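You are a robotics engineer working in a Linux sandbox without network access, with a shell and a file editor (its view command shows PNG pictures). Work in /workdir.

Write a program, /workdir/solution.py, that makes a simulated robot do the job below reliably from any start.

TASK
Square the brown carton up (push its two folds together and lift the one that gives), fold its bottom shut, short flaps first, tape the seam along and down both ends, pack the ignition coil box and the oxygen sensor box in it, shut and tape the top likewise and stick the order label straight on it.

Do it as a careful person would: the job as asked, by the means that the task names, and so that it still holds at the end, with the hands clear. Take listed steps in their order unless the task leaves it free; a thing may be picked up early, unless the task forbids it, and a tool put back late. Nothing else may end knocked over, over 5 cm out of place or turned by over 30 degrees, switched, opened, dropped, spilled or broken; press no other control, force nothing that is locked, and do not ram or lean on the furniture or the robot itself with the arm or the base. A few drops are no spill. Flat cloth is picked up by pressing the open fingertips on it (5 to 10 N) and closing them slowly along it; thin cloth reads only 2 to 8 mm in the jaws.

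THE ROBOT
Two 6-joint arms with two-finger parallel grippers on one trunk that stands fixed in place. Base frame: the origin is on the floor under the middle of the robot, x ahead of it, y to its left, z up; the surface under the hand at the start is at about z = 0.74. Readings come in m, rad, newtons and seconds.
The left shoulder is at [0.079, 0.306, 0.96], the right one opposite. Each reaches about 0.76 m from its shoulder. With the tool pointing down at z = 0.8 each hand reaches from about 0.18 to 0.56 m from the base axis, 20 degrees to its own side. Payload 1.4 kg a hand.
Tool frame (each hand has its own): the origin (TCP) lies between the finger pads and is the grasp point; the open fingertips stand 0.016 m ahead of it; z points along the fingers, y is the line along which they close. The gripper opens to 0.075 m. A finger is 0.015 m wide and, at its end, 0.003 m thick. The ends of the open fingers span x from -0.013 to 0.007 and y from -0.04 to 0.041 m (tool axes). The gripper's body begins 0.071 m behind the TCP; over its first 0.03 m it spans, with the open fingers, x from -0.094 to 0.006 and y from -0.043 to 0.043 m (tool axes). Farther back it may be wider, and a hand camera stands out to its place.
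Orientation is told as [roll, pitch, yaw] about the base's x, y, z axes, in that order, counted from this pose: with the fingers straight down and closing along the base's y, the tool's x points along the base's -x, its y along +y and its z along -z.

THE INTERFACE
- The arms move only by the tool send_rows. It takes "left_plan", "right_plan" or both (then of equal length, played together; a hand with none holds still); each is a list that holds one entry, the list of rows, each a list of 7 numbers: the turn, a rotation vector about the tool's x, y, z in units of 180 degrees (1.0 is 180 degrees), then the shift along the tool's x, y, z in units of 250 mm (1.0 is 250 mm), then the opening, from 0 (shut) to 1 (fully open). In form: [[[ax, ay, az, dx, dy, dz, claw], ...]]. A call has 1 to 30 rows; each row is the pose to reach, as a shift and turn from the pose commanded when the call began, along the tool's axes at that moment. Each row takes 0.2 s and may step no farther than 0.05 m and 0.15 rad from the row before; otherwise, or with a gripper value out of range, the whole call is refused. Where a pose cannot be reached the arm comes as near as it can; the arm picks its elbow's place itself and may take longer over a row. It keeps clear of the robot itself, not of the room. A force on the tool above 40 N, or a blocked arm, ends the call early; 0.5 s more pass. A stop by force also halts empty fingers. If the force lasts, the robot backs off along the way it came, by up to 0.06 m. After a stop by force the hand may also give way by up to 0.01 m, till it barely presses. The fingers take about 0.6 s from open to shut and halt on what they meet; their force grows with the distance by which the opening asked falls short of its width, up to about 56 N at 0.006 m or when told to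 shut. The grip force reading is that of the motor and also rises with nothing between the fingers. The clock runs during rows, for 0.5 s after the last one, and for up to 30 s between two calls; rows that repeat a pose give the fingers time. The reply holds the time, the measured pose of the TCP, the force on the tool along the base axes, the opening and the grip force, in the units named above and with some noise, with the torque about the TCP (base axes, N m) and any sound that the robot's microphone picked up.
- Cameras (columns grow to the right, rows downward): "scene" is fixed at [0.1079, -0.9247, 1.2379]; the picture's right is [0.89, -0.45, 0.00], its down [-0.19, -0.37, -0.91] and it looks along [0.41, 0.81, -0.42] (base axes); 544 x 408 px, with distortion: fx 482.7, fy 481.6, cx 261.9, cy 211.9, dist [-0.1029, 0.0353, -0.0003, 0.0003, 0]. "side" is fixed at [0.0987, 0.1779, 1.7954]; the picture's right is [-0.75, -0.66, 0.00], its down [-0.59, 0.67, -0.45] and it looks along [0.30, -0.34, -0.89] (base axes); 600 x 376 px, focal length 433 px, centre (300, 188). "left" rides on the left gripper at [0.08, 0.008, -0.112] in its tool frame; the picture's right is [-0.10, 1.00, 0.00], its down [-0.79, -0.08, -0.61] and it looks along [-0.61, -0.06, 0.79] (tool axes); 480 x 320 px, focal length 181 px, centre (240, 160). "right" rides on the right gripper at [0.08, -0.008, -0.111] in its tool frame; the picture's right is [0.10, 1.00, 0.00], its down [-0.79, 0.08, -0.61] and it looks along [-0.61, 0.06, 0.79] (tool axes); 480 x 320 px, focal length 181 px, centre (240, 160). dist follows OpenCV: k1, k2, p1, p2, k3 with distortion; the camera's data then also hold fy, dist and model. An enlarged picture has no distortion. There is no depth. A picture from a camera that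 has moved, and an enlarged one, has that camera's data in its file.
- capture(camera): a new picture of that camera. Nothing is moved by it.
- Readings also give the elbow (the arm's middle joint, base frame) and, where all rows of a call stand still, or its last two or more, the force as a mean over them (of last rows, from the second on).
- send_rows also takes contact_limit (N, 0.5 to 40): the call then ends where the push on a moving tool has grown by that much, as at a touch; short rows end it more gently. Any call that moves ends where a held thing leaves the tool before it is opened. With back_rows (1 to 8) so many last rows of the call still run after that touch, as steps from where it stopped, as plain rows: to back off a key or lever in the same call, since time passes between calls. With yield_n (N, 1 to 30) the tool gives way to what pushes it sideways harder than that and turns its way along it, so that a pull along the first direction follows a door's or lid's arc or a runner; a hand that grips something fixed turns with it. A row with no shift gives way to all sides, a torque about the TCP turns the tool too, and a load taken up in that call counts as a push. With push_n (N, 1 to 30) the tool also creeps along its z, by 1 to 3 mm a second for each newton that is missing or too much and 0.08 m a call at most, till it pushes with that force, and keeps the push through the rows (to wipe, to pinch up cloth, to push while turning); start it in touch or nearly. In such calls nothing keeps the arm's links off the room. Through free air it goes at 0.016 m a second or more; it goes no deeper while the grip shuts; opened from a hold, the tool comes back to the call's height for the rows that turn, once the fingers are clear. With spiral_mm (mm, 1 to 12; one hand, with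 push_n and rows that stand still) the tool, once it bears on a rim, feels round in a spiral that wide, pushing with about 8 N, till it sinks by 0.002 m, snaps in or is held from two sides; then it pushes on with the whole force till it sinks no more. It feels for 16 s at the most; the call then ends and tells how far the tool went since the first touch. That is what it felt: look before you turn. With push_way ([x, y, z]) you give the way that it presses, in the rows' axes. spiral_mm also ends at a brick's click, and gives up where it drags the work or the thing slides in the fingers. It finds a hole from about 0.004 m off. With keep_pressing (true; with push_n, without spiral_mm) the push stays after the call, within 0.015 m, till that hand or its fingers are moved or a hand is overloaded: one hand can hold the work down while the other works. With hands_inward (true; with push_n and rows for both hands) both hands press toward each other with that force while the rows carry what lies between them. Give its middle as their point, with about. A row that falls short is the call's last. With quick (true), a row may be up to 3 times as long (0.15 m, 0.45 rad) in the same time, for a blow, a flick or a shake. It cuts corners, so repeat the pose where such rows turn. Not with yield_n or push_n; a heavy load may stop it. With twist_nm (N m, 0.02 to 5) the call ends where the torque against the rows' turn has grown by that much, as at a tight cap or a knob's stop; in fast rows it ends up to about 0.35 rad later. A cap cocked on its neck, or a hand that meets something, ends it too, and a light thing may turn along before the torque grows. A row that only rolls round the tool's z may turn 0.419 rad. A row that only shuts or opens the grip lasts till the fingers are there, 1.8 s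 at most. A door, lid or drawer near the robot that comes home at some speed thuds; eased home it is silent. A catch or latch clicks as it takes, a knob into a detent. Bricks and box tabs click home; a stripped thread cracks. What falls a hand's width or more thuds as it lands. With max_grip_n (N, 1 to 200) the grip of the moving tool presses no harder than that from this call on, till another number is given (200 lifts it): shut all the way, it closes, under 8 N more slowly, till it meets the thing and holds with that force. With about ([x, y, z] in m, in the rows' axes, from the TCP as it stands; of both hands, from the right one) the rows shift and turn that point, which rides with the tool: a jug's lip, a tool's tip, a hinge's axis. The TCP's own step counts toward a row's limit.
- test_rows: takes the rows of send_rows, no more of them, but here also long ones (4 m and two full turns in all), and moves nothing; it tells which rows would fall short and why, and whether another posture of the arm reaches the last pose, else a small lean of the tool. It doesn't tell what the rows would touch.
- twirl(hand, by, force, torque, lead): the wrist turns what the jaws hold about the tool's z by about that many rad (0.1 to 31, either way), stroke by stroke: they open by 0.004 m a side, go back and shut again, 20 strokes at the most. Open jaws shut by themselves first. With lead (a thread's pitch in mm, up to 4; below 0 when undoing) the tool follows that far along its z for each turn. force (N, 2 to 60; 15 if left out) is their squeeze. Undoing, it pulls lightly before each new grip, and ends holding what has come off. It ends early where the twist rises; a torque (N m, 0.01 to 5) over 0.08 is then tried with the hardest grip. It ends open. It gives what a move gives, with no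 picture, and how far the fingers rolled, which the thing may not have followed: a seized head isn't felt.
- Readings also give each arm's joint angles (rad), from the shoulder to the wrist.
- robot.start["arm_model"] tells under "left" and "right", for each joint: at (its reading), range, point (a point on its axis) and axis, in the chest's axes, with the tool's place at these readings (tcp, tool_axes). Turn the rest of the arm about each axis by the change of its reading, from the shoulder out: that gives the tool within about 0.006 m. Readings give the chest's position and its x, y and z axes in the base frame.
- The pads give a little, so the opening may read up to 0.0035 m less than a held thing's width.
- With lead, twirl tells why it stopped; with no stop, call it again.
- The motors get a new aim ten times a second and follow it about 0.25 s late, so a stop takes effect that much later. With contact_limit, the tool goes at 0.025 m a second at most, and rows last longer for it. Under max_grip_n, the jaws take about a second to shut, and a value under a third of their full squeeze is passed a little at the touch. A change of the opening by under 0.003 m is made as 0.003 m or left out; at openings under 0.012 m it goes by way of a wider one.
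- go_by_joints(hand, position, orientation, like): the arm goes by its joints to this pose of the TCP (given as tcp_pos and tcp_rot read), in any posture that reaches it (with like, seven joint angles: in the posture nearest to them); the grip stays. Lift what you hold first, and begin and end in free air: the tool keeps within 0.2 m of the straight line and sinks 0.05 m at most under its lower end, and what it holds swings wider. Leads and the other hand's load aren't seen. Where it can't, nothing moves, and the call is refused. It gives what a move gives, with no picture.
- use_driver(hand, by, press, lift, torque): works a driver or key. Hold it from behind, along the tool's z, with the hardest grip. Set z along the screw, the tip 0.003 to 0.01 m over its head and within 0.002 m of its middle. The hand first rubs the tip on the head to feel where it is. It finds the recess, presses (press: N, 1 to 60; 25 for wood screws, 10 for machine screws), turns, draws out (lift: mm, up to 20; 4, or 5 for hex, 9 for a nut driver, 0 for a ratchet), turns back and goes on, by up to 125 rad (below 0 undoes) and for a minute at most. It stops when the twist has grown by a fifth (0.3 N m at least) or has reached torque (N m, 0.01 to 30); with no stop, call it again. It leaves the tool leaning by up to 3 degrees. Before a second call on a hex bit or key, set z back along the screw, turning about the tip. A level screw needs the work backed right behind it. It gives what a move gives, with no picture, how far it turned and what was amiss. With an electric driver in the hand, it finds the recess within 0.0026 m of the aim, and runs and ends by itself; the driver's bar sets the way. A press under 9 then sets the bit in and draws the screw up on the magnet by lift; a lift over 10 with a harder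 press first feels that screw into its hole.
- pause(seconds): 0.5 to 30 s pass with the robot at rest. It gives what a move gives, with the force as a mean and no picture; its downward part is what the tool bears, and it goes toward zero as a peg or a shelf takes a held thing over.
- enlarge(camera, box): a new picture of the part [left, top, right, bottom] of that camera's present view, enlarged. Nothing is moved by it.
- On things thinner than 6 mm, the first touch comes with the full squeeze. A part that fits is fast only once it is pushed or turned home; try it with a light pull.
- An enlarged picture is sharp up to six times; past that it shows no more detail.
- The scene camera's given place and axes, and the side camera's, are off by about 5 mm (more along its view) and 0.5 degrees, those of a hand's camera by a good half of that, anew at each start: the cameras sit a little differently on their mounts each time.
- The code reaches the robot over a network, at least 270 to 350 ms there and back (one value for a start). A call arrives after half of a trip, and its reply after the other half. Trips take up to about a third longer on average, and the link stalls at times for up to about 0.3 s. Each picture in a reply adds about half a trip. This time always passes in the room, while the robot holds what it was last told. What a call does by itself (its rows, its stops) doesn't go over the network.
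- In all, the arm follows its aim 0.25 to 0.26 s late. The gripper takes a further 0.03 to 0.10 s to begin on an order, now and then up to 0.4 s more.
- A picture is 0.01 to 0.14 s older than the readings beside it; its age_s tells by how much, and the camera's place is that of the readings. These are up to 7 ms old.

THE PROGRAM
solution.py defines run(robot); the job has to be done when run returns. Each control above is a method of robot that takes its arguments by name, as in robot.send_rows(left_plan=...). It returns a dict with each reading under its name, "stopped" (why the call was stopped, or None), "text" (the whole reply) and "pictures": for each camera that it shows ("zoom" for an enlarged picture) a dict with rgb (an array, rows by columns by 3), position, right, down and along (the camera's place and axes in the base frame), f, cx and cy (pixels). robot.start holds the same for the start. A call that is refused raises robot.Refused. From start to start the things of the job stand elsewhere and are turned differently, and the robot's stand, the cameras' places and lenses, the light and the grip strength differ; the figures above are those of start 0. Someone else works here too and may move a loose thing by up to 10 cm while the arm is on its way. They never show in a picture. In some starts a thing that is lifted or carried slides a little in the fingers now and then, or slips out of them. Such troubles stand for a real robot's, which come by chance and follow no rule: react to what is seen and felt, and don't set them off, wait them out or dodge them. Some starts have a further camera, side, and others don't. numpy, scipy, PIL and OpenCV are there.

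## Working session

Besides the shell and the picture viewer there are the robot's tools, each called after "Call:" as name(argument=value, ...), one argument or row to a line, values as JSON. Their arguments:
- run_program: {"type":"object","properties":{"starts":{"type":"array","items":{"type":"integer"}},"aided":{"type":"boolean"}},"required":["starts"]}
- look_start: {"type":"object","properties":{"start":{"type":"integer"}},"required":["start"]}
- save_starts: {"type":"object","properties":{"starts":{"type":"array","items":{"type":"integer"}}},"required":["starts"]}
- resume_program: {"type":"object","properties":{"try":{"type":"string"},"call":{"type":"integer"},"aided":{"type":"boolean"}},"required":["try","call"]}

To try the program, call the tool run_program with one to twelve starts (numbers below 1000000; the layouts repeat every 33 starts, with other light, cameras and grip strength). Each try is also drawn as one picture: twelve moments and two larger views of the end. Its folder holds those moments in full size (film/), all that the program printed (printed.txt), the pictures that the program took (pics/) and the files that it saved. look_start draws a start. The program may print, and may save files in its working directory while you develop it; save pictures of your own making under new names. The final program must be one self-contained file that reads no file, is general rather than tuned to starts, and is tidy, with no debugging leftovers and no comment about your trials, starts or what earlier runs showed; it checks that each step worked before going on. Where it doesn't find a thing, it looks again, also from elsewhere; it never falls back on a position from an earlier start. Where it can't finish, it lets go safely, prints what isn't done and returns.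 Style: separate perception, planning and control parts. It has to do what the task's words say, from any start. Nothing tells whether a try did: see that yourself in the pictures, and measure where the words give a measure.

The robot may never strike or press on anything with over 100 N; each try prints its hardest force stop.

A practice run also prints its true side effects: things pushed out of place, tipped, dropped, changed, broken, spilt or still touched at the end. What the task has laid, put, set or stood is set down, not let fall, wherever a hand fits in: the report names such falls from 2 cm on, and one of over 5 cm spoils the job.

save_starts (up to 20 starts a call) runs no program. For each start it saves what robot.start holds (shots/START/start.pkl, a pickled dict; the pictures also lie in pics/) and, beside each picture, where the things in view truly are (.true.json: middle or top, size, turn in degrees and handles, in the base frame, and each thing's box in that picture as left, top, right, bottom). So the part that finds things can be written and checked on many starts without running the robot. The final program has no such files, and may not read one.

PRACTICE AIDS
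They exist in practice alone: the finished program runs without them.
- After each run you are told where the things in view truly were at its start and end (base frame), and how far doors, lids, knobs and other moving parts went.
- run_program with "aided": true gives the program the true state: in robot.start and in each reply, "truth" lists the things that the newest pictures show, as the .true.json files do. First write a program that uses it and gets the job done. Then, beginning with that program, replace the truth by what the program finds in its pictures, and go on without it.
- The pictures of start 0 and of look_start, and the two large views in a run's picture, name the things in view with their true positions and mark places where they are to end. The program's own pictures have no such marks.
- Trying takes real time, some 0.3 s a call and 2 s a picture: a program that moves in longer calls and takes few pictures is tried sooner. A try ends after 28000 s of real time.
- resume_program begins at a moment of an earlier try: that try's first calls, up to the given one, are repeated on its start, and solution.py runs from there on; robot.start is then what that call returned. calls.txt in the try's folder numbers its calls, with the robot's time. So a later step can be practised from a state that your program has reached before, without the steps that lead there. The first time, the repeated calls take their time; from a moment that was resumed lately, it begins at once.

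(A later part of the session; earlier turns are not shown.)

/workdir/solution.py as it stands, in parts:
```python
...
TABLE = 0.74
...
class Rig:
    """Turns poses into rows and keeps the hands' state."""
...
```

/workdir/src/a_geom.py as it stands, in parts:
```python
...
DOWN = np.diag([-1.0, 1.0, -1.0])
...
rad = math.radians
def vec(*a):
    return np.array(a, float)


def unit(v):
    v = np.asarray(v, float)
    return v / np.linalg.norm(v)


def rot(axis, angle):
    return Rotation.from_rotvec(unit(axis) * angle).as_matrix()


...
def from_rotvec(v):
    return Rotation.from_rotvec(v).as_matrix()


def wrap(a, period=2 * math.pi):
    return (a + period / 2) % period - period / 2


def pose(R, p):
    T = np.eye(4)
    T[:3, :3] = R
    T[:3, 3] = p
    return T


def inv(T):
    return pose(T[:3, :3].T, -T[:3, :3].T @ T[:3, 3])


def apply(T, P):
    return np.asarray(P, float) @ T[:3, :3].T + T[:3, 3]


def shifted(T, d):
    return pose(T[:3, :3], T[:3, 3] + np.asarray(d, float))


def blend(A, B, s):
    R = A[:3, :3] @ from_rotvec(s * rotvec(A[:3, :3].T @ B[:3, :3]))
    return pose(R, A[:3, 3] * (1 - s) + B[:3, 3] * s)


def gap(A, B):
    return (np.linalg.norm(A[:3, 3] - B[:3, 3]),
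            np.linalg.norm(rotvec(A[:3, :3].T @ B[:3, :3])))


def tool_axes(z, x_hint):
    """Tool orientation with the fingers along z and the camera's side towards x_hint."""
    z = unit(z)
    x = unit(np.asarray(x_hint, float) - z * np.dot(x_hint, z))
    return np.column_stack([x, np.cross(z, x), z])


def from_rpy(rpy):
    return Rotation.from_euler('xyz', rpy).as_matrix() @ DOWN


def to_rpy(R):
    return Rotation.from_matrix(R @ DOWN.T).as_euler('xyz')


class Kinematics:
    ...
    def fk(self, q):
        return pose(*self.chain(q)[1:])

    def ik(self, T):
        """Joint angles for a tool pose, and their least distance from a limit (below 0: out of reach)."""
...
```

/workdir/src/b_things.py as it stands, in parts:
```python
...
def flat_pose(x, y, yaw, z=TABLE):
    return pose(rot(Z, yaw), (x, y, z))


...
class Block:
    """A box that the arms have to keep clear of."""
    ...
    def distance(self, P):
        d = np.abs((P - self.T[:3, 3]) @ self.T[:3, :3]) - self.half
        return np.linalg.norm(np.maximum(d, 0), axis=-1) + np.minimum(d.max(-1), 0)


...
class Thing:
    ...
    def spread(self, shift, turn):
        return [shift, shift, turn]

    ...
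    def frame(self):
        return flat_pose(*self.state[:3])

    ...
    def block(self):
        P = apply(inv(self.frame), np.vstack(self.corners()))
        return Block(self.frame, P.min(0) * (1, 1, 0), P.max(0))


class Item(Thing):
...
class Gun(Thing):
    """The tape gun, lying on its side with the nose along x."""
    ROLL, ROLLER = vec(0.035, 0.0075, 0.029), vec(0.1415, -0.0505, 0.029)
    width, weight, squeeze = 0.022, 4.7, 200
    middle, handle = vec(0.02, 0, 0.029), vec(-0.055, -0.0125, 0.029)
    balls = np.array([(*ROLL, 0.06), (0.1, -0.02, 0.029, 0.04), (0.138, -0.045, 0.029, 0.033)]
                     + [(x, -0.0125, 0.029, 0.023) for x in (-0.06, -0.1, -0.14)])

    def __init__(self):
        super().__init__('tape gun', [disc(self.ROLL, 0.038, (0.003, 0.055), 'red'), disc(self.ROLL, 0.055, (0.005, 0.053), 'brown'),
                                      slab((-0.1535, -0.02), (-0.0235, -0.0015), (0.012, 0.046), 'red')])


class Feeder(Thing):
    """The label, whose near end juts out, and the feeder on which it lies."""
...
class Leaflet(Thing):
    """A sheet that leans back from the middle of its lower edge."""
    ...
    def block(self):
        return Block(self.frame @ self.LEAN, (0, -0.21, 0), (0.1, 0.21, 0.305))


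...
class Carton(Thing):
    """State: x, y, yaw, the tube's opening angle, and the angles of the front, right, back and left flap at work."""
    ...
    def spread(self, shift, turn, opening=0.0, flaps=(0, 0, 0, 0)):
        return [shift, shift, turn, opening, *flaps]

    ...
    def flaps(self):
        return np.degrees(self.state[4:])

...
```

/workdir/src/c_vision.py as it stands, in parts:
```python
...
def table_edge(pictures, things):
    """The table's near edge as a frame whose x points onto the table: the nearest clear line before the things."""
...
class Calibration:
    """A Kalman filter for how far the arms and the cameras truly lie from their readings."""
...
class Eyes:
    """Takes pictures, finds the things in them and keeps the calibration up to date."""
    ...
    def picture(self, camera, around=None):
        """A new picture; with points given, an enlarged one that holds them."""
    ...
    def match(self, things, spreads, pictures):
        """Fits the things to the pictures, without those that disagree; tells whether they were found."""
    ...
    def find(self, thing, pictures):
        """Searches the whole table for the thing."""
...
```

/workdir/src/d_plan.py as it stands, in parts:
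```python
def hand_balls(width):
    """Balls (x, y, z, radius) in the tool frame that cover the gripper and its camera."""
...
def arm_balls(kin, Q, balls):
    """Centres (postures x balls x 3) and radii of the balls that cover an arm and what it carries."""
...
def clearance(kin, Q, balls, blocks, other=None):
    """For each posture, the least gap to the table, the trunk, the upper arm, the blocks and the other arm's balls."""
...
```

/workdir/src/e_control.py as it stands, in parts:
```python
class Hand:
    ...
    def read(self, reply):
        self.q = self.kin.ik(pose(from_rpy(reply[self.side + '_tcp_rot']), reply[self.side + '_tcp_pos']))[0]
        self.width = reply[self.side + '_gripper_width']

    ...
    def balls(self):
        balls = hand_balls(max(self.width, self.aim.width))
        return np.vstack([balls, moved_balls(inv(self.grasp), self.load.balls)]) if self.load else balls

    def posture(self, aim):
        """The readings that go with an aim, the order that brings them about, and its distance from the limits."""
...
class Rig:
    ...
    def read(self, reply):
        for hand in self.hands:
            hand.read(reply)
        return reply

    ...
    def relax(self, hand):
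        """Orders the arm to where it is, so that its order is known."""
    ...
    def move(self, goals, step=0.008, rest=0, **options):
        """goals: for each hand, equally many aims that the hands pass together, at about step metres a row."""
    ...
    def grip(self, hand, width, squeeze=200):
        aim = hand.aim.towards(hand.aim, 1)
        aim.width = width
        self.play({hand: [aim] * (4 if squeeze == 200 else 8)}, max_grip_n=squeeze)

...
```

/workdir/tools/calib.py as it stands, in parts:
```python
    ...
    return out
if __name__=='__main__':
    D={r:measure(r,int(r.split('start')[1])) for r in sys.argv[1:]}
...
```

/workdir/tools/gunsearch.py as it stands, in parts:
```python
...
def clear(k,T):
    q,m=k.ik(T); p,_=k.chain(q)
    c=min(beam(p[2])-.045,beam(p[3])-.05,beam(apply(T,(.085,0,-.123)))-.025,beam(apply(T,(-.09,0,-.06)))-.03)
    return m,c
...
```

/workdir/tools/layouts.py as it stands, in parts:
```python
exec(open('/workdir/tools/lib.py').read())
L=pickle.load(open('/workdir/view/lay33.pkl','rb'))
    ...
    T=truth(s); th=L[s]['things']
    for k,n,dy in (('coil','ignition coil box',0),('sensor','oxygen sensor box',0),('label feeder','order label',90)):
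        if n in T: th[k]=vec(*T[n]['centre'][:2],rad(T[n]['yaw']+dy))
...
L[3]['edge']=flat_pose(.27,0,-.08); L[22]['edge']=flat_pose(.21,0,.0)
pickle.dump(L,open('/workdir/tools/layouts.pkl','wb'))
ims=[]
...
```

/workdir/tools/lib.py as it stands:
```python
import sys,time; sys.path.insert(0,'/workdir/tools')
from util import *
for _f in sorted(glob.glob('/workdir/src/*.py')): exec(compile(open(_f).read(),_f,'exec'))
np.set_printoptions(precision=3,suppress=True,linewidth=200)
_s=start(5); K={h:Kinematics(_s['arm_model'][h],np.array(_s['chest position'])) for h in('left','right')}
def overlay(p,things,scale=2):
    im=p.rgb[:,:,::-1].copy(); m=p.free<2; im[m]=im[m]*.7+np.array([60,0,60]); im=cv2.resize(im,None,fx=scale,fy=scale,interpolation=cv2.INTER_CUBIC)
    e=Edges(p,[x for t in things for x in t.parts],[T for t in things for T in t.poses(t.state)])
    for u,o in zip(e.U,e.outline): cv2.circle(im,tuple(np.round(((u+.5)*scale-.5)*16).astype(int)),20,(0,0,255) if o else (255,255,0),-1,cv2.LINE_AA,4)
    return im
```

```bash
cd /workdir && cat >> src/d_plan.py <<'E'


def paced(kin, way):
    """Postures along a way, a row apart, that slow down at both ends."""
    poses = [kin.fk(q) for q in way]
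    rows = np.cumsum([0] + [max(np.divide(gap(A, B), (0.042, 0.125))) + 1e-6 for A, B in zip(poses, poses[1:])])
    steps = np.r_[0.5, np.ones(math.ceil(rows[-1] - 1)), 0.5]
    return np.column_stack([np.interp(np.cumsum(steps) / steps.sum() * rows[-1], rows, c) for c in way.T])


def moved_balls(T, balls):
    return np.c_[apply(T, balls[:, :3]), balls[:, 3]]


TIP, OPEN, NONE = vec(0.002, 0, 0.016), 0.075, np.zeros(3)


class Setback(Exception):
    """A step did not go as planned."""


class Aim:
    """A true pose of the tool, what it exerts there, its opening, and the share of its load that it bears."""

    def __init__(self, T, force=NONE, at=TIP, torque=NONE, width=None, bears=1.0):
        self.T, self.width, self.bears = T, width, bears
        self.wrench = np.r_[force, np.cross(T[:3, :3] @ at, force) + torque]

    def but(self, **changes):
        aim = Aim(self.T)
        vars(aim).update(vars(self), **changes)
        return aim

    def towards(self, goal, s):
        goal = goal.but(width=self.width) if goal.width is None else goal
        mixed = {name: getattr(self, name) * (1 - s) + getattr(goal, name) * s for name in ('wrench', 'width', 'bears')}
        return self.but(T=blend(self.T, goal.T, s), **mixed)


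def touch(F, axes, point, force=NONE, at=TIP, torque=NONE, **more):
    """The aim that puts a point of the tool at a place; the axes, the place and the forces are in the frame F."""
    return Aim(F @ pose(axes, point - axes @ at), F[:3, :3] @ force, at, F[:3, :3] @ torque, **more)


def reachable(hand, strokes, want=0.06):
    """The first of these strokes that the hand can make with room to spare, else the one that comes nearest."""
    tried = []
    for stroke in strokes:
        tried.append((hand.margin(stroke), -len(tried), stroke))
        if tried[-1][0] > want:
            break
    return max(tried)[2]


def eased(hand, aim, at=TIP):
    """The aim, leaned away from the shoulder as far as is needed to reach it."""
    side = np.cross(aim.T[:3, 3] - hand.kin.base, Z)
    turns = (rot(side, rad(a)) @ aim.T[:3, :3] for a in range(0, 60, 2))
    return reachable(hand, ([aim.but(T=pose(R, apply(aim.T, at) - R @ at))] for R in turns))[0]


def above(hand, T, height, **more):
    return eased(hand, Aim(shifted(T, Z * height), **more))


def viewpoint(hand, eye, target):
    """The aim with which the hand's camera looks at the target past the fingertips, from as near the eye as it can."""
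    def view(place):
        axes = tool_axes(target - place, hand.kin.base - target - Z) @ rot(Y, rad(15))
        return [touch(np.eye(4), axes, place, at=vec(0.08, 0, -0.112), width=OPEN)]
    shifts = sorted(itertools.product((0, -0.04, 0.04, -0.08, 0.08), repeat=3), key=np.linalg.norm)
    return reachable(hand, (view(eye + shift) for shift in shifts), 0.1)[0]


def grasp_at(point, lean, turned=False):
    """The tool's pose in a thing's frame: jaws across it, and fingers that lean toward the camera's side."""
    return pose(rot(Z, math.pi * turned) @ rot(Y, -rad(lean)) @ tool_axes(-Z, X), point)


def can_grasp(hand, T, blocks):
    q, margin = hand.kin.ik(T)
    return (margin > 0.05 and clearance(hand.kin, q, hand_balls(OPEN), blocks)[0] > 0.006
            and hand.margin([Aim(T, 3 * Z), Aim(shifted(T, 0.015 * Z), 3 * Z)]) > 0.03)


def free_places(thing, places, blocks, edge):
    """Those of the places (x, y, yaw) where the thing lies well on the table and clear of the blocks."""
    for place in places:
        T = flat_pose(*place)
        P = apply(T, thing.balls[:, :3])
        if (apply(inv(edge), apply(T, thing.parts[0].corners))[:, 0].min() > 0.025
                and all((block.distance(P) - thing.balls[:, 3]).min() > 0.02 for block in blocks)):
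            yield T


def plan_carry(thing, hands, places, blocks):
    """A hand, a grasp and one of the places, such that the hand can take the thing there."""
    places = list(itertools.islice(places, 150))
    for lean, back, hand, turned in itertools.product((-10, 10, -25, -40, -52), (0, 0.035), hands, (True, False)):
        grasp = grasp_at(thing.handle + X * back * (-1 if turned else 1), lean, turned)
        if (lean < -45 or not back) and can_grasp(hand, thing.frame @ grasp, blocks):
            for place in places:
                if can_grasp(hand, place @ grasp, blocks):
                    return hand, grasp, place
    raise Setback('no hand can move the ' + thing.name)
E
cat > src/d_strokes.py <<'E'


def tan(degrees):
    return math.tan(rad(degrees))


def dragging(hand, frames, spot):
    """A fingertip presses on a spot of the flat carton and leads it through the frames."""
    def at(F, height, force=NONE):
        point = apply(F, (*spot, 2 * BOARD + height))
        out = unit((point - hand.kin.base) * (1, 1, 0))
        return eased(hand, touch(np.eye(4), tool_axes(out * 0.15 - Z, -out), point, force, width=0))
    pulls = [unit(apply(B, (*spot, 0)) - apply(A, (*spot, 0)) + 0.002 * Z) * (3, 3, 0) for A, B in zip(frames, frames[1:])]
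    return ([at(frames[0], 0.04), at(frames[0], 0.004), at(frames[0], 0, -7 * Z)]
            + [at(F, 0, pull - 7 * Z) for F, pull in zip(frames[1:], pulls)] + [at(frames[-1], 0), at(frames[-1], 0.05)])


class Squaring:
    """The left fingertip stops the left fold, while the right fold is pushed against it and lifted in the right jaws' notch."""
    END, LEFT_TIP, RIGHT_TIP = (LENGTH + WIDTH) / 2, TIP - 0.003 * Y, TIP + 0.007 * Y

    def __init__(self, frame):
        self.left_frame = self.right_frame = frame

    @staticmethod
    def axes(lean, forward):
        return rot(Y, -rad(forward)) @ rot(X, rad(lean)) @ DOWN

    def left(self, push, lean=30, out=0.0, up=0.0):
        return touch(self.left_frame, self.axes(-lean, 5), vec(0, self.END + out, 0.003 + up),
                     vec(0, -push, 0 if up else -3), self.LEFT_TIP, width=0)

    def right(self, angle, push, lift, lean=45, out=0.0, up=0.0):
        turn = rot(X, -rad(angle))
        return touch(self.right_frame, self.axes(lean, 3 + angle / 10), vec(0, WIDTH - self.END, 0.004 + up) - turn @ Y * (WIDTH + out),
                     turn @ (0, push, lift), self.RIGHT_TIP, width=0.008)

    def feel(self, left, right):
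        """Takes the places of the folds from fingertips that touch them and the table."""
        self.left_frame = shifted(self.left_frame, left.point(self.LEFT_TIP) - apply(self.left(0).T, self.LEFT_TIP))
        self.right_frame = shifted(self.right_frame, right.point(self.RIGHT_TIP) - apply(self.right(2, 0, 0).T, self.RIGHT_TIP))

    def opening(self):
        start = ((2, 22, -2), (8, 22, 0.8), (14, 16, 1), (22, 11, 1.2), (33, 9, 1.4), (45, 8, 1.6))
        arc = ((60, 4, 45), (75, 2.5, 45), (90, 1, 45), (103, 0.5, 40))
        return ([self.left(push * math.cos(rad(a)), 30 - a / 6) for a, push, _ in start] + [self.left(push, 24) for _, push, _ in arc],
                [self.right(*row) for row in start] + [self.right(a, 7, 1.7, lean) for a, _, lean in arc])

    def overbending(self):
        """Past square, so that the tube springs back to square."""
        return ([self.right(*row) for row in ((115, 5, 1.8, 33), (127, 3.5, 2, 26), (140, 2, 2, 20), (152, 1, 2, 15))]
                + [self.right(a, 0, 0, 15, out) for a, out in ((135, 0.005), (120, 0.01), (105, 0.02), (95, 0.04))])


def by_upper_flap(F, crease, pitch, back=0.05, **more):
    """The jaws hold the flap that points at the robot, with its crease at that place of the frame F."""
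    return touch(F, tool_axes(rot(Y, rad(pitch)) @ X, -Y), vec(*crease), at=Z * back, **more)


def vaulting(start, crease, end):
    """The tube is lifted till it hangs by its flap, and tipped onto its other end."""
    lift = [by_upper_flap(start, (crease[0] + x, crease[1] + y, z), pitch)
            for x, y, z, pitch in ((0, 0.008, 0.19, 38), (0.01, 0.016, 0.228, 60), (0.02, 0.016, 0.25, 78))]
    return lift + [by_upper_flap(end, rot(Y, -rad(tilt)) @ (WIDTH, y, HEIGHT + FLAP) + (-WIDTH / 2, 0, up), 78)
                   for tilt, y, up in ((18, 0, 0.025), (16, 0.003, 0), (8, 0.008, 0), (0, 0.012, 0))]


def ramping(hand, crease, depth, swivel):
    """The slanted back of the shut fingers folds a short flap in, and their tip bends it on into the tube."""
    def at(point, lean, force=NONE, up_finger=0.0):
        contact = vec(-0.003 - up_finger, 0, 0.016 - up_finger)
        axes = tool_axes(-Z - X * tan(lean), rot(Z, rad(swivel)) @ -X)
        return eased(hand, touch(crease, axes, vec(*point), vec(*force), contact, width=0), contact)
    folding = [at((0.003, 0, height), 30, up_finger=0.014) for height in (0.125, 0.087)]
    folding += [at(rot(Y, rad(a)) @ (-0.002, 0, FLAP), lean, (down * tan(45 - lean), 0, -down), 0.014)
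                for a, lean, down in ((0, 30, 7), (20, 30, 8), (40, 30, 8), (55, 33, 7), (70, 36, 6), (85, 38, 6))]
    folding += [at((x, 0, z), lean, (-out, 0, -down)) for x, z, lean, down, out in
                ((0.057, 0.002, 20, 6, 0), (0.057, 0, 0, 6, 0), (0.054, -0.015, 0, 5, 0), (0.052, 0.005 - depth, 0, 4, 1))]
    return folding, [at((0.054, 0, -0.02), 0, -2 * Z), at((0.057, 0, 0), 0), at((0.057, 0, 0.035), 0), at((0.057, 0, 0.1), 15)]


def by_flap_end(crease, left, angle, pitch, inset=0.03, torque=0.0, **more):
    """The jaws hold a long flap from its end; left is the sign of that end in the crease's frame."""
    up, end = rot(Y, rad(angle)) @ Z, Y * left
    point, force = up * 0.068 + end * (LENGTH / 2 - inset), -Z * (torque / 0.15 + 1.5 * bool(torque))
    return touch(crease, tool_axes(-end - up * tan(pitch), -up), point - up * tan(pitch) * 0.02, force,
                 torque=Y * torque + np.cross(end * 0.05 - point, force), **more)


def straddling(top, height, press=0.0, width=OPEN, across=0.0, along=0.06):
    """One fingertip on each long flap."""
    return touch(top, tool_axes(-Z - Y * tan(33), Y), vec(across, along, height), -Z * press, width=width)


def steadying(top, height, press=0.0, push=0.0):
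    """The shut fingers hold the carton down beside the gun's track."""
    return touch(top, tool_axes((-tan(22), -tan(40), -1), Y), vec(0.058, -0.02, height), vec(0, push, -press), width=0)


def rolling(top, along, height, lean):
    """The gun's pose with its roller at a place in the plane of the seam."""
    axes = rot(X, -rad(lean)) @ tool_axes(-X, -Z)
    return top @ pose(axes, (0, along, height) - axes @ Gun.ROLLER)


def turning(hand, top, left, out=0.0, up=0.0, push=0.0):
    """A fingertip near a corner of an end wall; left is the sign of that end."""
    axes = tool_axes(-Z - Y * 0.55, -X) if left > 0 else tool_axes(-Z + Y * 0.1, Y)
    return eased(hand, touch(top, axes, vec(0.055 * left, (0.112 + out) * left, up - 0.02), -Y * push * left, width=0))


def pinching(F, left, x, z, out=0.0, push=0.0):
    """A fingertip that points at an end wall, as a pivot for the carton."""
    axes = tool_axes((0.15, -0.8, -0.56) if left > 0 else (0.3, 0.8, -0.52), -X)
    return touch(F, axes, vec(x, (0.109 + out) * left, z), vec(0, -left, 0.06) * push, width=0)


def packing(hand, item, grasp, frame, side, turn):
    """The hand goes down the middle of the carton and swings the item toward one long wall."""
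    def at(height, tilt, across, **more):
        axes = rot(Y, -rad(tilt) * side) @ rot(Z, turn * math.pi / 2) @ grasp[:3, :3]
        point = vec(across * side, 0.017 * turn, 2 * BOARD + item.handle[2] + item.width / 2 * math.sin(rad(tilt)) + height)
        return eased(hand, touch(frame, axes, point, at=NONE, **more), NONE)
    return [at(0.205, 0, 0.005), at(0.16, 0, 0.008), at(0.11, 4, 0.018), at(0.06, 12, 0.032), at(0.006, 12, 0.032), at(-0.002, 12, 0.032, bears=0)]


def by_label_end(F, swivel, pitch, camera, back=0.0, up=0.0, **more):
    """The jaws, one above the other, at the near end of a label that lies along the x of F."""
    way = rot(Z, rad(swivel)) @ X
    return touch(F, tool_axes(way - Z * tan(pitch), np.cross(Z, way) * camera), vec(-0.04, 0, up) - way * back, **more)
E
cat > src/f_job.py <<'E'


class Job:
    """The steps of the job; each looks first, acts, and checks what came of it."""

    def __init__(self, robot):
        calibration = Calibration()
        self.rig = Rig(robot, calibration)
        self.eyes = Eyes(robot, self.rig.hands, calibration)
        self.left, self.right = self.rig.hands
        self.carton, self.gun, self.feeder, self.leaflet = Carton(), Gun(), Feeder(), Leaflet()
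        self.items = [Item('ignition coil box', (0.15, 0.052, 0.045), 'blue', 2.5), Item('oxygen sensor box', (0.11, 0.045, 0.04), 'green', 1.2)]
        self.on_table = []
        self.edge = self.spot = self.gun_home = None

    def steps(self):
        def closing(end):
            return [('fold the right %s flap' % end, self.fold_short, RIGHT), ('fold the left %s flap' % end, self.fold_short, LEFT),
                    ('fold the front %s flap' % end, self.fold_long, FRONT), ('fold the back %s flap' % end, self.fold_long, BACK),
                    ('tape the ' + end, self.tape)]
        return [('find the things', self.survey), ('lay the gun ready', self.park_gun), ('make room', self.make_room),
                ('draw the carton near', self.slide_carton), ('square the carton up', self.square_up), ('stand it on end', self.stand_up),
                *closing('bottom'), ('turn the carton', self.turn_carton), ('turn it over', self.flip),
                *[('pack the ' + item.name, self.pack, item, side) for item, side in zip(self.items, (1, -1))],
                *closing('top'), ('stick the label on', self.stick_label), ('put the gun back', self.return_gun)]

    def blocks(self, *without):
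        return [thing.block() for thing in self.on_table if thing not in (*without, self.left.load, self.right.load)]

    def go(self, hand, *aims, step=0.008, **options):
        self.rig.move({hand: aims}, step, **options)

    def travel(self, hand, aim):
        self.rig.travel(hand, aim, self.blocks())

    def watch(self, hand):
        """Takes the hand out of the way, to where its camera sees the carton."""
        eye = vec(0.3, 0.2, 1.16) if hand is self.left else vec(0.25, -0.48, 1.16)
        aim = viewpoint(hand, eye, vec(*self.spot, TABLE + 0.1))
        if max(gap(aim.T, hand.aim.T)) > 0.05:
            self.travel(hand, aim)

    def see(self, thing, *spread):
        pictures = self.eyes.pictures(thing)
        if not (self.eyes.match([thing], [thing.spread(*spread)], pictures) or self.eyes.find(thing, pictures)):
            raise Setback('the %s is not to be seen' % thing.name)

    def survey(self):
        things = [self.carton, *self.items, self.feeder, self.gun, self.leaflet]
        pictures = []
        for hand in self.rig.hands:
            self.rig.relax(hand)
        for views in (((0.2, 0.22), (0.5, 0.1), (0.2, -0.42), (0.5, -0.42)), ((0.25, 0.05), (0.55, -0.1), (0.25, -0.5), (0.6, -0.3))):
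            for hand, eye, target in zip(self.rig.hands, views[::2], views[1::2]):
                self.rig.travel(hand, viewpoint(hand, vec(*eye, 1.18), vec(*target, TABLE)), [Block(np.eye(4), (0, -1, 0), (1, 1, 0.85))])
            pictures += [self.eyes.picture(camera) for camera in self.eyes.first]
        self.on_table = [thing for thing in things if self.eyes.find(thing, pictures)]
        for thing in things:
            if thing not in self.on_table:
                raise Setback('the %s is not to be seen' % thing.name)
        self.eyes.match(things, [thing.spread(0.005, 0.03) for thing in things], pictures)
        self.edge = table_edge(pictures, things)
        self.choose_spot()

    def choose_spot(self):
        depth = np.clip(0.11 - apply(inv(self.edge), (0, -0.15, TABLE))[0], 0.415, 0.45)
        self.spot = vec(depth, -0.14 - (depth - 0.415))

    def take(self, hand, thing, grasp):
        """Grips the thing where it is seen to lie from just above, and lifts it a little."""
        before = thing.frame
        self.travel(hand, above(hand, before @ grasp, 0.09, width=OPEN))
        self.see(thing, 0.008, 0.06)
        if max(np.divide(gap(before, thing.frame), (0.025, 0.25))) > 1:
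            raise Setback('the %s has moved' % thing.name)
        T = thing.frame @ grasp
        self.go(hand, above(hand, T, 0.045), Aim(T, bears=0), step=0.015)
        self.rig.grip(hand, 0, thing.squeeze)
        if abs(hand.width - thing.width) > 0.006:
            raise Setback('the %s is not in the jaws' % thing.name)
        hand.load, hand.grasp = thing, grasp
        self.go(hand, above(hand, T, 0.008), above(hand, T, 0.03), step=0.012)

    def release(self, hand, width):
        self.rig.grip(hand, width)
        hand.load = None

    def put(self, hand, place):
        T, thing = place @ hand.grasp, hand.load
        self.travel(hand, above(hand, T, 0.03))
        self.go(hand, above(hand, T, 0.004), above(hand, T, -0.002, bears=0))
        self.release(hand, OPEN)
        thing.put(place)
        self.go(hand, above(hand, T, 0.04), above(hand, T, 0.08), step=0.02)

    def carry(self, thing, hands, places):
        hand, grasp, place = plan_carry(thing, hands, places, self.blocks(thing))
        self.watch(self.left if hand is self.right else self.right)
        self.take(hand, thing, grasp)
        start = thing.frame
        self.put(hand, place)
        return start

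    def gun_grasp(self):
        return grasp_at(Gun.handle, 15)

    def park_gun(self):
        """Lays the gun down turned, so that it can be gripped with the camera toward its nose."""
        places = [np.r_[(x, y) - (rot(Z, rad(yaw)) @ Gun.ROLL)[:2], rad(yaw)]
                  for x in np.arange(0.42, 0.53, 0.02) for y in np.arange(-0.68, -0.55, 0.02) for yaw in (25, 35, 45)]
        places.sort(key=lambda p: np.linalg.norm((p - self.gun.state) * (1, 1, 0.1)))
        places = (T for T in free_places(self.gun, places, self.blocks(self.gun), self.edge)
                  if self.right.margin([Aim(shifted(T @ self.gun_grasp(), Z * 0.04), 5 * Z)]) > 0.15)
        self.gun_home = self.carry(self.gun, [self.right], places)

    def return_gun(self):
        self.carry(self.gun, [self.right], [self.gun_home])
        self.see(self.gun, 0.008, 0.06)
        if max(np.divide(gap(self.gun_home, self.gun.frame), (0.03, 0.3))) > 1:
            raise Setback('the gun is not where it lay')
        self.watch(self.right)

    def flat_spot(self):
        return flat_pose(min(self.spot[0], 0.43), -0.2, 0)

    def places_near(self, item, blocks):
        places = np.array(list(itertools.product(np.arange(0.26, 0.56, 0.02), np.arange(-0.44, 0.4, 0.02), np.radians(range(-180, 180, 15)))))
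        change = np.c_[places[:, :2] - item.state[:2], 0.05 * wrap(places[:, 2] - item.state[2])]
        return free_places(item, places[np.argsort(np.linalg.norm(change, axis=1))], self.blocks(item) + blocks, self.edge)

    def make_room(self):
        """Moves the items out of the way of the carton and of the hand at its left fold."""
        zones = [Block(self.flat_spot(), (-0.15, -0.3, 0), (0.15, 0.2, 0.1)), Block(self.flat_spot(), (-0.1, 0, 0), (0.1, 0.27, 0.1))]
        for item in sorted(self.items, key=lambda item: -item.state[1]):
            if min(zone.distance(apply(item.frame, item.balls[:, :3])).min() for zone in zones) < 0.03:
                self.carry(item, self.rig.hands, self.places_near(item, zones))

    def slide_carton(self):
        goal = self.flat_spot()
        for _ in range(4):
            if max(np.divide(gap(self.carton.frame, goal), (0.02, 0.1))) < 1:
                return
            frames = [blend(self.carton.frame, goal, s) for s in np.linspace(0, 1, 7)]
            strokes = {hand: reachable(hand, (dragging(hand, frames, (x, y)) for x in (0, -0.09, 0.09)), 0.03)
                       for hand, y in zip(self.rig.hands, (0.135, -0.115))}
            for hand, stroke in strokes.items():
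                self.travel(hand, stroke[0])
            self.rig.move(strokes, 0.01)
            self.carton.put(goal)
            self.see(self.carton, 0.015, 0.1)
        raise Setback('the carton does not follow the fingers')

    def square_up(self):
        left, right, carton = self.left, self.right, self.carton
        stroke = Squaring(carton.frame)
        self.travel(left, eased(left, stroke.left(0, out=0.015, up=0.09)))
        self.travel(right, stroke.right(2, 0, 0, out=0.015, up=0.09))
        self.see(carton, 0.006, 0.03)
        stroke = Squaring(carton.frame)
        self.rig.move({left: [stroke.left(0, out=0.015, up=0.012), stroke.left(0, out=0.015), stroke.left(2), stroke.left(7)],
                       right: [stroke.right(2, 0, 0, out=0.015, up=0.012), stroke.right(2, 0, -3, out=0.015), stroke.right(2, 2, -3),
                               stroke.right(2, 7, -3)]}, max_grip_n=15)
        stroke.feel(left, right)
        self.rig.move(dict(zip(self.rig.hands, stroke.opening())))
        self.go(left, stroke.left(0, 24, 0.04, 0.03), stroke.left(0, 24, 0.14, 0.13), step=0.025)
        self.go(right, *stroke.overbending())
        carton.state[3] = rad(82)
        self.watch(left)
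        self.watch(right)
        self.see(carton, 0.012, 0.08, 0.2)
        if carton.opening < 65:
            raise Setback('the carton has not opened')

    def stand_up(self):
        right, carton = self.right, self.carton
        start, end = carton.frame, flat_pose(*self.spot, rad(20))
        crease = apply(inv(start), carton.crease(BACK)[:3, 3])
        self.travel(right, by_upper_flap(start, crease + (-0.02, 0, 0.09), 45, 0.09, width=OPEN))
        self.go(right, *[by_upper_flap(start, crease + (x, 0, z), 25) for x, z in ((-0.055, 0.012), (-0.045, -0.013), (0, -0.018))], step=0.02)
        self.go(right, by_upper_flap(start, crease, 15, width=0.019), step=0.004, max_grip_n=200)
        self.grip_board(right)
        self.go(right, *[eased(right, aim, 0.05 * Z) for aim in vaulting(start, crease, end)], step=0.01)
        self.rig.grip(right, 0.035)
        self.go(right, above(right, right.aim.T, 0.06), step=0.015)
        carton.stance = carton.BOTTOM_UP
        carton.put(end)
        self.see(carton, 0.015, 0.12, 0.2, (0.03, 0.03, 0.1, 0.03))

    def grip_board(self, hand):
        self.rig.grip(hand, 0)
        if not 0.001 < hand.width < 0.007:
            raise Setback('the flap is not in the jaws')

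    def fold_short(self, side):
        right, carton = self.right, self.carton
        depth = 0.04 if carton.stance == carton.BOTTOM_UP else 0.037
        self.watch(self.left)
        self.travel(right, ramping(right, carton.crease(side), depth, -10 * (side == LEFT))[0][0])
        self.see(carton, 0.006, 0.04, 0.03, [0.04] * 4)
        crease = carton.crease(side)
        folding, leaving = ramping(right, crease, depth, -10 * (side == LEFT))
        self.go(right, *folding)
        for _ in range(3):
            short = right.point()[2] - crease[2, 3] + depth
            if abs(short) > 0.002:
                self.go(right, right.aim.but(T=shifted(right.aim.T, -Z * np.clip(short, -0.008, 0.008))), step=0.004)
        self.rig.pause(30)
        self.go(right, *leaving, step=0.012)
        carton.state[3], carton.state[4 + side] = rad(88), rad(80)
        self.see(carton, 0.01, 0.08, 0.08, 0.03 + 0.2 * np.eye(4)[side])
        if carton.flaps[side] < 72:
            raise Setback('the flap has sprung back')

    def fold_long(self, side):
        left, carton = self.left, self.carton
        end = 1 if side == FRONT else -1
        self.watch(self.right)

        def strokes(pitch):
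            now = carton.crease(side)
            near, turned = (flat_pose(*self.spot, rad(yaw)) @ inv(carton.frame) @ now for yaw in (20, 20 if side == FRONT else 52))
            rolls = ((10, 0.3), (20, 0.6), (30, 0.8), (45, 0.55), (60, 0.55), (70, 0.55), (77, 0.55))
            return ([by_flap_end(now, end, 0, pitch, -0.04, width=OPEN), by_flap_end(now, end, 0, pitch), by_flap_end(near, end, 0, pitch)]
                    + [by_flap_end(near, end, angle, pitch, torque=torque) for angle, torque in rolls]
                    + [by_flap_end(near, end, 45, pitch), by_flap_end(blend(near, turned, 0.5), end, 45, pitch), by_flap_end(turned, end, 45, pitch),
                       by_flap_end(turned, end, 45, pitch, -0.04)])
        self.travel(left, reachable(left, map(strokes, range(5, 36, 3)))[0])
        self.see(carton, 0.006, 0.04, 0.03, [0.04] * 4)
        stroke = reachable(left, map(strokes, range(5, 36, 3)))
        self.go(left, *stroke[:2], step=0.015)
        self.grip_board(left)
        self.go(left, *stroke[2:-4])
        self.rig.pause(10)
        self.go(left, *stroke[-4:-1])
        self.rig.grip(left, 0.022)
        self.go(left, stroke[-1], step=0.015)
        carton.put(flat_pose(*self.spot, rad(20 if side == FRONT else 52)))
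        carton.state[4 + side] = rad(44)
        carton.state[[3, 4 + RIGHT, 4 + LEFT]] = rad(89)
        self.see(carton, 0.01, 0.08, 0.03, 0.04 + 0.2 * np.eye(4)[side])
        if carton.flaps[side] < 33:
            raise Setback('the flap has sprung back')

    def tape(self):
        left, right, carton = self.left, self.right, self.carton
        self.travel(left, eased(left, straddling(carton.top, 0.1)))
        self.take(right, self.gun, self.gun_grasp())
        rest = self.gun.frame

        def gun(along, height, lean, push=0.0, press=0.0):
            return Aim(rolling(top, along, height, lean) @ right.grasp, top[:3, :3] @ (0, push, -press), apply(inv(right.grasp), Gun.ROLLER))
        top = carton.top
        self.travel(right, gun(-0.16, -0.02, -3))
        self.see(carton, 0.006, 0.04, 0.01, [0.05] * 4)
        top = carton.top
        self.go(left, *[straddling(top, *row) for row in ((0.06, 0), (0.045, 0), (0.038, 3, 0.065), (0.03, 7, 0.05), (0.022, 11, 0.04),
                                                         (0.012, 15, 0.033), (0.004, 19, 0.03))])
        carton.state[3:] = math.pi / 2
        self.go(right, gun(-0.14, -0.06, -3), gun(-0.121, -0.06, -3), gun(-0.121, -0.06, -3, 6), gun(-0.121, -0.012, -3, 6), gun(-0.125, -0.012, -3),
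                gun(-0.125, 0.018, 0), gun(-0.1, 0.02, 3), gun(-0.1, 0.014, 3, 0, 5), gun(-0.01, 0.014, 5, 0, 5))
        self.go(left, straddling(top, 0.008, 0, 0.03), straddling(top, 0.04, 0, 0.03), straddling(top, 0.04, 0, 0, 0.09, 0.04),
                steadying(top, 0.03), steadying(top, 0.002, 3), steadying(top, 0.002, 18), step=0.015)
        self.go(right, gun(0.05, 0.014, 25, 0, 5), gun(0.103, 0.014, 48, 0, 5), gun(0.1, 0.02, 50), gun(0.13, 0.02, 54), gun(0.13, -0.014, 56))
        self.go(left, steadying(top, 0.002, 18, 2))
        self.go(right, gun(0.121, -0.014, 56, -6), *[gun(0.121, -0.06, lean, -6) for lean in (56, 46, 38, 30)])
        self.go(left, steadying(top, 0.002, 18))
        self.go(right, gun(0.15, -0.05, 35), gun(0.15, 0.06, 30), gun(0.05, 0.09, 15), step=0.012)
        self.go(left, steadying(top, 0.002), steadying(top, 0.05), eased(left, Aim(shifted(steadying(top, 0.06).T, top[:3, :3] @ (0.03, 0.12, 0)))), step=0.015)
        self.put(right, rest)

    def turn_carton(self):
        carton, sides = self.carton, dict(zip(self.rig.hands, (1, -1)))
        for hand, side in sides.items():
            self.travel(hand, turning(hand, carton.top, side, 0.03, 0.08))
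        self.see(carton, 0.01, 0.06)
        tops = [carton.top @ pose(rot(Z, turn), 0) for turn in np.linspace(0, rad(14) - carton.state[2], 7)]
        self.rig.move({hand: [turning(hand, tops[0], side, 0.025), *[turning(hand, top, side, push=1) for top in tops],
                              turning(hand, tops[-1], side, 0.03), turning(hand, tops[-1], side, 0.06, 0.05)] for hand, side in sides.items()})
        carton.put(tops[-1])

    def flip(self):
        carton, sides = self.carton, dict(zip(self.rig.hands, (1, -1)))

        def pinch(F, *rows, step=0.008):
            self.rig.move({hand: [eased(hand, pinching(F, side, *row)) for row in rows] for hand, side in sides.items()}, step)
        for hand, side in sides.items():
            self.travel(hand, pinching(carton.frame, side, -0.02, 0.17, 0.07))
        self.see(carton, 0.012, 0.1)
        pinch(carton.frame, (-0.02, 0.09, 0.02), step=0.015)
        pinch(carton.frame, (-0.02, 0.09, 0, 2), (-0.02, 0.09, 0, 8), (0, 0.12, 0, 8), (0.02, 0.14, 0, 8), (0.02, 0.16, 0, 8))
        end = flat_pose(*self.spot, rad(12))
        pinch(end, (-0.05, 0.16, 0, 8), (-0.05, 0.132, 0, 8), (-0.02, 0.12, 0, 8), (0.005, 0.104, 0, 8), (0.02, 0.09, 0, 8), (0.02, 0.09), (0.02, 0.09, 0.025))
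        pinch(end, (0, 0.2, 0.08), step=0.02)
        carton.stance, carton.state[4:] = carton.UPRIGHT, 0
        carton.put(end)
        self.see(carton, 0.015, 0.1, 0, [0.08] * 4)

    def pack(self, item, side):
        right, carton = self.right, self.carton
        grasps = [grasp_at(item.handle, 12, turned) for turned in (False, True)]

        def ways(place, spare=0.0):
            return [g for g in grasps if right.kin.ik(shifted(place @ g, Z * 0.02))[1] > spare and can_grasp(right, place @ g, self.blocks(item))]
        if not ways(item.frame, 0.1):
            self.carry(item, self.rig.hands, (T for T in self.places_near(item, []) if ways(T, 0.25)))
        self.watch(self.left)
        self.take(right, item, max(ways(item.frame), key=lambda g: right.kin.ik(item.frame @ g)[1]))
        turns = sorted((1, -1), key=lambda turn: -turn * right.aim.T[:3, 0] @ carton.frame[:3, 1])
        self.travel(right, reachable(right, (packing(right, item, right.grasp, carton.frame, side, turn) for turn in turns), 0.03)[0])
        self.see(carton, 0.006, 0.04, 0, [0.04] * 4)
        stroke = reachable(right, (packing(right, item, right.grasp, carton.frame, side, turn) for turn in turns), 0.03)
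        self.go(right, *stroke)
        self.release(right, item.width + 0.009)
        self.on_table.remove(item)
        self.go(right, *stroke[-2::-1], step=0.015)

    def stick_label(self):
        left, carton = self.left, self.carton
        self.watch(self.right)

        def frames():
            return shifted(self.feeder.frame, Z * Feeder.HEIGHT), carton.top @ pose(rot(Z, -math.pi / 2), (-0.038, 0, BOARD / 2))

        def strokes():
            source, goal = frames()
            for pitch, swivel, camera in itertools.product((5, 10, 15, 20, 25), (0, 15, -15, 30, -30, 45, -45, 60, -60), (1, -1)):
                way = swivel, pitch, camera
                yield [by_label_end(source, *way, 0.04, 0.05, width=0.036), by_label_end(source, *way, 0.025, 0.004), by_label_end(source, *way),
                       by_label_end(source, *way, 0.005, 0.02), by_label_end(source, *way, 0.01, 0.1), by_label_end(source, *way, 0.01, 0.18),
                       by_label_end(goal, *way, 0, 0.14), by_label_end(goal, *way, 0, 0.07), by_label_end(goal, *way, 0, 0.02),
                       by_label_end(goal, *way, 0, 0.024, width=0.015), by_label_end(goal, *way, 0.03, 0.03), by_label_end(goal, *way, 0.05, 0.08)]
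        self.travel(left, reachable(left, strokes())[0])
        self.see(self.feeder, 0.006, 0.04)
        stroke = reachable(left, strokes())
        self.go(left, *stroke[:3])
        self.rig.grip(left, 0)
        self.go(left, *stroke[3:6], step=0.012)
        self.travel(left, stroke[6])
        self.go(left, *stroke[7:], step=0.006)
        self.travel(left, straddling(carton.top, 0.06, 0, 0.036, -0.038, 0))
        self.go(left, *[straddling(carton.top, *row, 0.036, -0.038, along) for along in (0, -0.035, 0.035) for row in ((0.015, 0), (0.002, 0), (0.002, 8), (0.002, 0), (0.015, 0))])
        self.watch(left)
E
cat > tools/dry.py <<'E'
"""kinematic dry run of the job on the saved layouts: dry.py [-v] [-from k] STARTS"""
exec(open('/workdir/tools/lib.py').read())
import traceback
LAY=pickle.load(open('/workdir/tools/layouts.pkl','rb'))
LAY[0]['things']['tape gun']=vec(.587,-.612,0); LAY[15]['things']['tape gun']=vec(.533,-.565,-.1)
class Mock:
    class Refused(Exception): pass
    def __init__(s,n):
        s.start=start(n); s.t=0; s.calls=0
        s.T={h:pose(from_rpy(s.start[h+'_tcp_rot']),s.start[h+'_tcp_pos']) for h in K}
    def rep(s):
        s.calls+=1; r=dict(stopped=None,text='')
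        for h in s.job.rig.hands:
            T=h.kin.fk(h.wanted); r[h.side+'_tcp_pos']=T[:3,3]; r[h.side+'_tcp_rot']=to_rpy(T[:3,:3]); r[h.side+'_gripper_width']=max(s.w.get(h.side,.075),s.held)
        return r
    w={}; held=.003
    def send_rows(s,**k):
        for h in K:
            if h+'_plan' in k:
                rows=k[h+'_plan'][0]; T0=s.T[h]; assert len(rows)<=30
                for r in rows:
                    T=T0@pose(from_rotvec(np.array(r[:3])*np.pi),np.array(r[3:6])*.25); d,a=gap(T,s.T[h]); assert d<=0.05 and a<=0.15,(d,a); s.T[h]=T; s.w[h]=r[6]*.075
        s.t+=.2*len(rows)+.9; return s.rep()
    def go_by_joints(s,**k): return s.rep()
    def pause(s,seconds): s.t+=seconds; return s.rep()
STAT={}
def note(k,v): STAT[k]=min(STAT.get(k,9),v)
_play=Rig.play
def play(self,plans,**o):
    job=self.robot.job; n=len(next(iter(plans.values()))); B={}; mine={}
    for h in self.hands:
        Q=np.array([h.kin.ik(a.T)[0] for a in plans.get(h,[h.aim]*n)]); B[h]=arm_balls(h.kin,Q,h.balls())
        if h in plans:
            c=h.side[0]; M=[h.posture(a) for a in plans[h]]; mine['m'+c]=min(m[2] for m in M)
            bl=job.blocks(job.carton,*([TAKING] if TAKING else []))
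            if bl: mine['obst'+c]=min((b.distance(B[h][0])-B[h][1]).min() for b in bl)
            global TABLE; TABLE=0; mine['body'+c]=clearance(h.kin,np.array([m[1] for m in M]),hand_balls(h.width),[]).min(); TABLE=.74
            mine['cam'+c]=(B[h][0][:,[*range(7),30,31,34],2]-B[h][1][[*range(7),30,31,34]]).min()-TABLE
            if sys._getframe(1).f_code.co_name=='travel' and job.on_table and n>8: mine['cart'+c]=(job.carton.block().distance(B[h][0])-B[h][1])[2:-4].min()
    (P,a),(S,b)=B.values(); mine['arms']=(np.linalg.norm(P[:,:,None]-S[:,None],axis=3)-a[:,None]-b).min()
    for k,v in mine.items(): note(k,v)
    if VERB and bad(mine):
        f=[x for x in traceback.extract_stack() if 'f_job' in x.filename and x.name not in('go','travel')][-1]; print('       line',f.lineno,f.line[:70],bad(mine))
    return _play(self,plans,**o)
Rig.play=play
def bad(d): return ' '.join('%s=%.3f'%(k,v) for k,v in d.items() if v<(.03 if k[0]=='m' else .008))
TAKING=None
for nm in ('take','put'):
    def wrapf(f,nm=nm):
        def g(self,hand,*a):
            global TAKING; TAKING=a[0] if nm=='take' else hand.load; self.rig.robot.held=TAKING.width
            try: return f(self,hand,*a)
            finally: TAKING=None; self.rig.robot.held=.003
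        return g
    setattr(Job,nm,wrapf(getattr(Job,nm)))
def see(self,*a,**k): self.rig.robot.looks+=1
Job.see=see
if os.path.exists('/workdir/tools/dry_extra.py'): exec(open('/workdir/tools/dry_extra.py').read())
def make(n):
    m=Mock(n); m.looks=0; job=m.job=Job(m)
    job.on_table=[job.carton,*job.items,job.feeder,job.gun,job.leaflet]
    for t,k in zip(job.on_table,('carton','coil','sensor','label feeder','tape gun','leaflet')): t.state=LAY[n]['things'][k].copy()
    job.edge=LAY[n]['edge']; job.choose_spot()
    for h in job.rig.hands: job.watch(h)
    return m,job
args=sys.argv[1:]; VERB='-v' in args; args=[a for a in args if a!='-v']; upto=99
if args and args[0]=='-to': upto=int(args[1]); args=args[2:]
if __name__=='__main__':
  for n in map(int,args):
    t0=time.time(); m,job=make(n); out=[]
    for i,(name,f,*a) in list(enumerate(job.steps()))[1:upto+1]:
        STAT.clear(); t1=time.time()
        try: f(*a)
        except Setback as e:
            x=[x for x in traceback.extract_tb(e.__traceback__) if 'f_job' in x.filename and x.name not in('go','travel')][-1]
            out.append('%d %s FAIL %s line %d'%(i,f.__name__,e,x.lineno)); break
        if bad(STAT) or time.time()-t1>8: out.append('%d %s %s (%.0fs)'%(i,f.__name__,bad(STAT),time.time()-t1))
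    print(n,'spot',job.spot,'%d calls %d looks %.0f s cpu %.0f |'%(m.calls,m.looks,m.t,time.time()-t0),' | '.join(out),flush=True)
E
sed -i 's/^import sys,time;/import sys,time,os;/' tools/lib.py; python3 tools/dry.py -v 13 28
```

```text
       line 160 self.rig.move({left: [stroke.left(0, out=0.015, up=0.012), stroke.left obstr=-0.002
       line 261 self.go(left, straddling(top, 0.008, 0, 0.03), straddling(top, 0.04, 0 arms=0.001
       line 263 self.go(right, gun(0.05, 0.014, 25, 0, 5), gun(0.103, 0.014, 48, 0, 5) arms=-0.004
       line 265 self.go(right, gun(0.121, -0.014, 56, -6), *[gun(0.121, -0.06, lean, - arms=-0.004
       line 266 self.go(left, steadying(top, 0.002, 18)) arms=-0.004
       line 267 self.go(right, gun(0.15, -0.05, 35), gun(0.15, 0.06, 30), gun(0.05, 0. arms=-0.004
       line 268 self.go(left, steadying(top, 0.002), steadying(top, 0.05), eased(left, arms=0.004
       line 287 self.travel(hand, pinching(carton.frame, side, -0.02, 0.17, 0.07)) mr=-0.054
13 spot [ 0.415 -0.14 ] 105 calls 19 looks 433 s cpu 10 | 4 square_up obstr=-0.002 (0s) | 10 tape arms=-0.004 (2s) | 12 flip mr=-0.054 (0s) | 13 pack FAIL no hand can move the ignition coil box line 97
       line 157 self.travel(right, stroke.right(2, 0, 0, out=0.015, up=0.09)) mr=-0.002
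       line 160 self.rig.move({left: [stroke.left(0, out=0.015, up=0.012), stroke.left mr=0.020 obstr=-0.000
       line 261 self.go(left, straddling(top, 0.008, 0, 0.03), straddling(top, 0.04, 0 ml=-0.207 arms=0.002
28 spot [ 0.45  -0.175] 74 calls 15 looks 317 s cpu 5 | 4 square_up mr=-0.002 obstr=-0.000 (0s) | 10 tape FAIL a pose is out of the left hand's reach line 261
```

```bash
cd /workdir && cat > /tmp/t.py <<'E'
import sys; sys.argv=['x']; exec(open('/workdir/tools/dry.py').read())
m,job=make(13); L,R=job.rig.hands; R.load=job.gun; R.width=R.aim.width=.022; L.width=L.aim.width=0
def gun(top,along,height,lean,push=0.,press=0.): return Aim(rolling(top, along, height, lean) @ R.grasp, top[:3, :3] @ (0, push, -press), apply(inv(R.grasp), Gun.ROLLER))
rows=[(-.15,-.02,-3),(-.121,-.06,-3,6),(-.125,.018,0),(-.01,.014,5,0,5),(.05,.014,25,0,5),(.103,.014,48,0,5),(.13,.02,54),(.13,-.014,56),(.121,-.06,56,-6),(.121,-.06,38,-6),(.15,-.05,35),(.15,.06,30)]
for t in (15,25):
  R.grasp=grasp_at(Gun.handle,t)
  for c in ((.415,-.14),(.44,-.14),(.44,-.09)):
    for yaw in (45,52,60,70):
      line='%d %s %d'%(t,c,yaw)
      for z in (.916,.843):
        top=flat_pose(*c,rad(yaw),z); P=[R.posture(gun(top,*r)) for r in rows]; M=[p[2] for p in P]; i=np.argmin(M); q=P[i][1]
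        j=np.argmin(np.minimum(q-R.kin.range[:,0],R.kin.range[:,1]-q))
        line+=' | m %.2f row %d j%d body %.3f'%(M[i],i,j,clearance(R.kin,np.array([p[0] for p in P]),R.balls()[:-6],[]).min())
      print(line)
E
python3 /tmp/t.py
```

```text
15 (0.415, -0.14) 45 | m 0.45 row 1 j4 body 0.037 | m 0.40 row 9 j2 body 0.020
15 (0.415, -0.14) 52 | m 0.36 row 1 j4 body 0.024 | m 0.27 row 9 j2 body 0.019
15 (0.415, -0.14) 60 | m 0.26 row 8 j2 body 0.035 | m 0.09 row 8 j2 body 0.019
15 (0.415, -0.14) 70 | m 0.11 row 8 j2 body 0.049 | m -0.14 row 8 j2 body 0.019
15 (0.44, -0.14) 45 | m 0.46 row 1 j4 body 0.056 | m 0.42 row 9 j2 body 0.022
15 (0.44, -0.14) 52 | m 0.36 row 1 j4 body 0.049 | m 0.30 row 8 j2 body 0.021
15 (0.44, -0.14) 60 | m 0.26 row 8 j2 body 0.057 | m 0.10 row 8 j2 body 0.020
15 (0.44, -0.14) 70 | m -0.23 row 0 j2 body 0.073 | m -0.13 row 8 j2 body 0.022
15 (0.44, -0.09) 45 | m 0.52 row 8 j4 body 0.050 | m 0.52 row 8 j4 body 0.023
15 (0.44, -0.09) 52 | m 0.47 row 1 j4 body 0.044 | m 0.43 row 8 j3 body 0.021
15 (0.44, -0.09) 60 | m 0.36 row 1 j4 body 0.039 | m 0.29 row 8 j3 body 0.021
15 (0.44, -0.09) 70 | m -0.05 row 0 j2 body 0.065 | m 0.05 row 8 j2 body 0.022
25 (0.415, -0.14) 45 | m 0.30 row 8 j4 body 0.029 | m 0.30 row 8 j4 body 0.029
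25 (0.415, -0.14) 52 | m 0.36 row 8 j4 body 0.018 | m 0.36 row 8 j4 body 0.018
25 (0.415, -0.14) 60 | m 0.25 row 0 j2 body 0.007 | m 0.24 row 8 j2 body 0.007
25 (0.415, -0.14) 70 | m -0.30 row 0 j2 body 0.045 | m 0.01 row 8 j2 body 0.033
25 (0.44, -0.14) 45 | m 0.37 row 8 j4 body 0.049 | m 0.37 row 8 j4 body 0.034
25 (0.44, -0.14) 52 | m 0.42 row 0 j2 body 0.043 | m 0.44 row 8 j2 body 0.034
25 (0.44, -0.14) 60 | m -0.23 row 0 j2 body 0.035 | m 0.24 row 8 j2 body 0.033
25 (0.44, -0.14) 70 | m -0.47 row 0 j2 body 0.067 | m -0.23 row 0 j2 body 0.033
25 (0.44, -0.09) 45 | m 0.36 row 8 j4 body 0.049 | m 0.36 row 8 j4 body 0.035
25 (0.44, -0.09) 52 | m 0.44 row 8 j4 body 0.035 | m 0.44 row 8 j4 body 0.035
25 (0.44, -0.09) 60 | m 0.07 row 0 j2 body 0.030 | m 0.43 row 8 j2 body 0.030
25 (0.44, -0.09) 70 | m -0.38 row 0 j2 body 0.035 | m -0.10 row 0 j2 body 0.033
```

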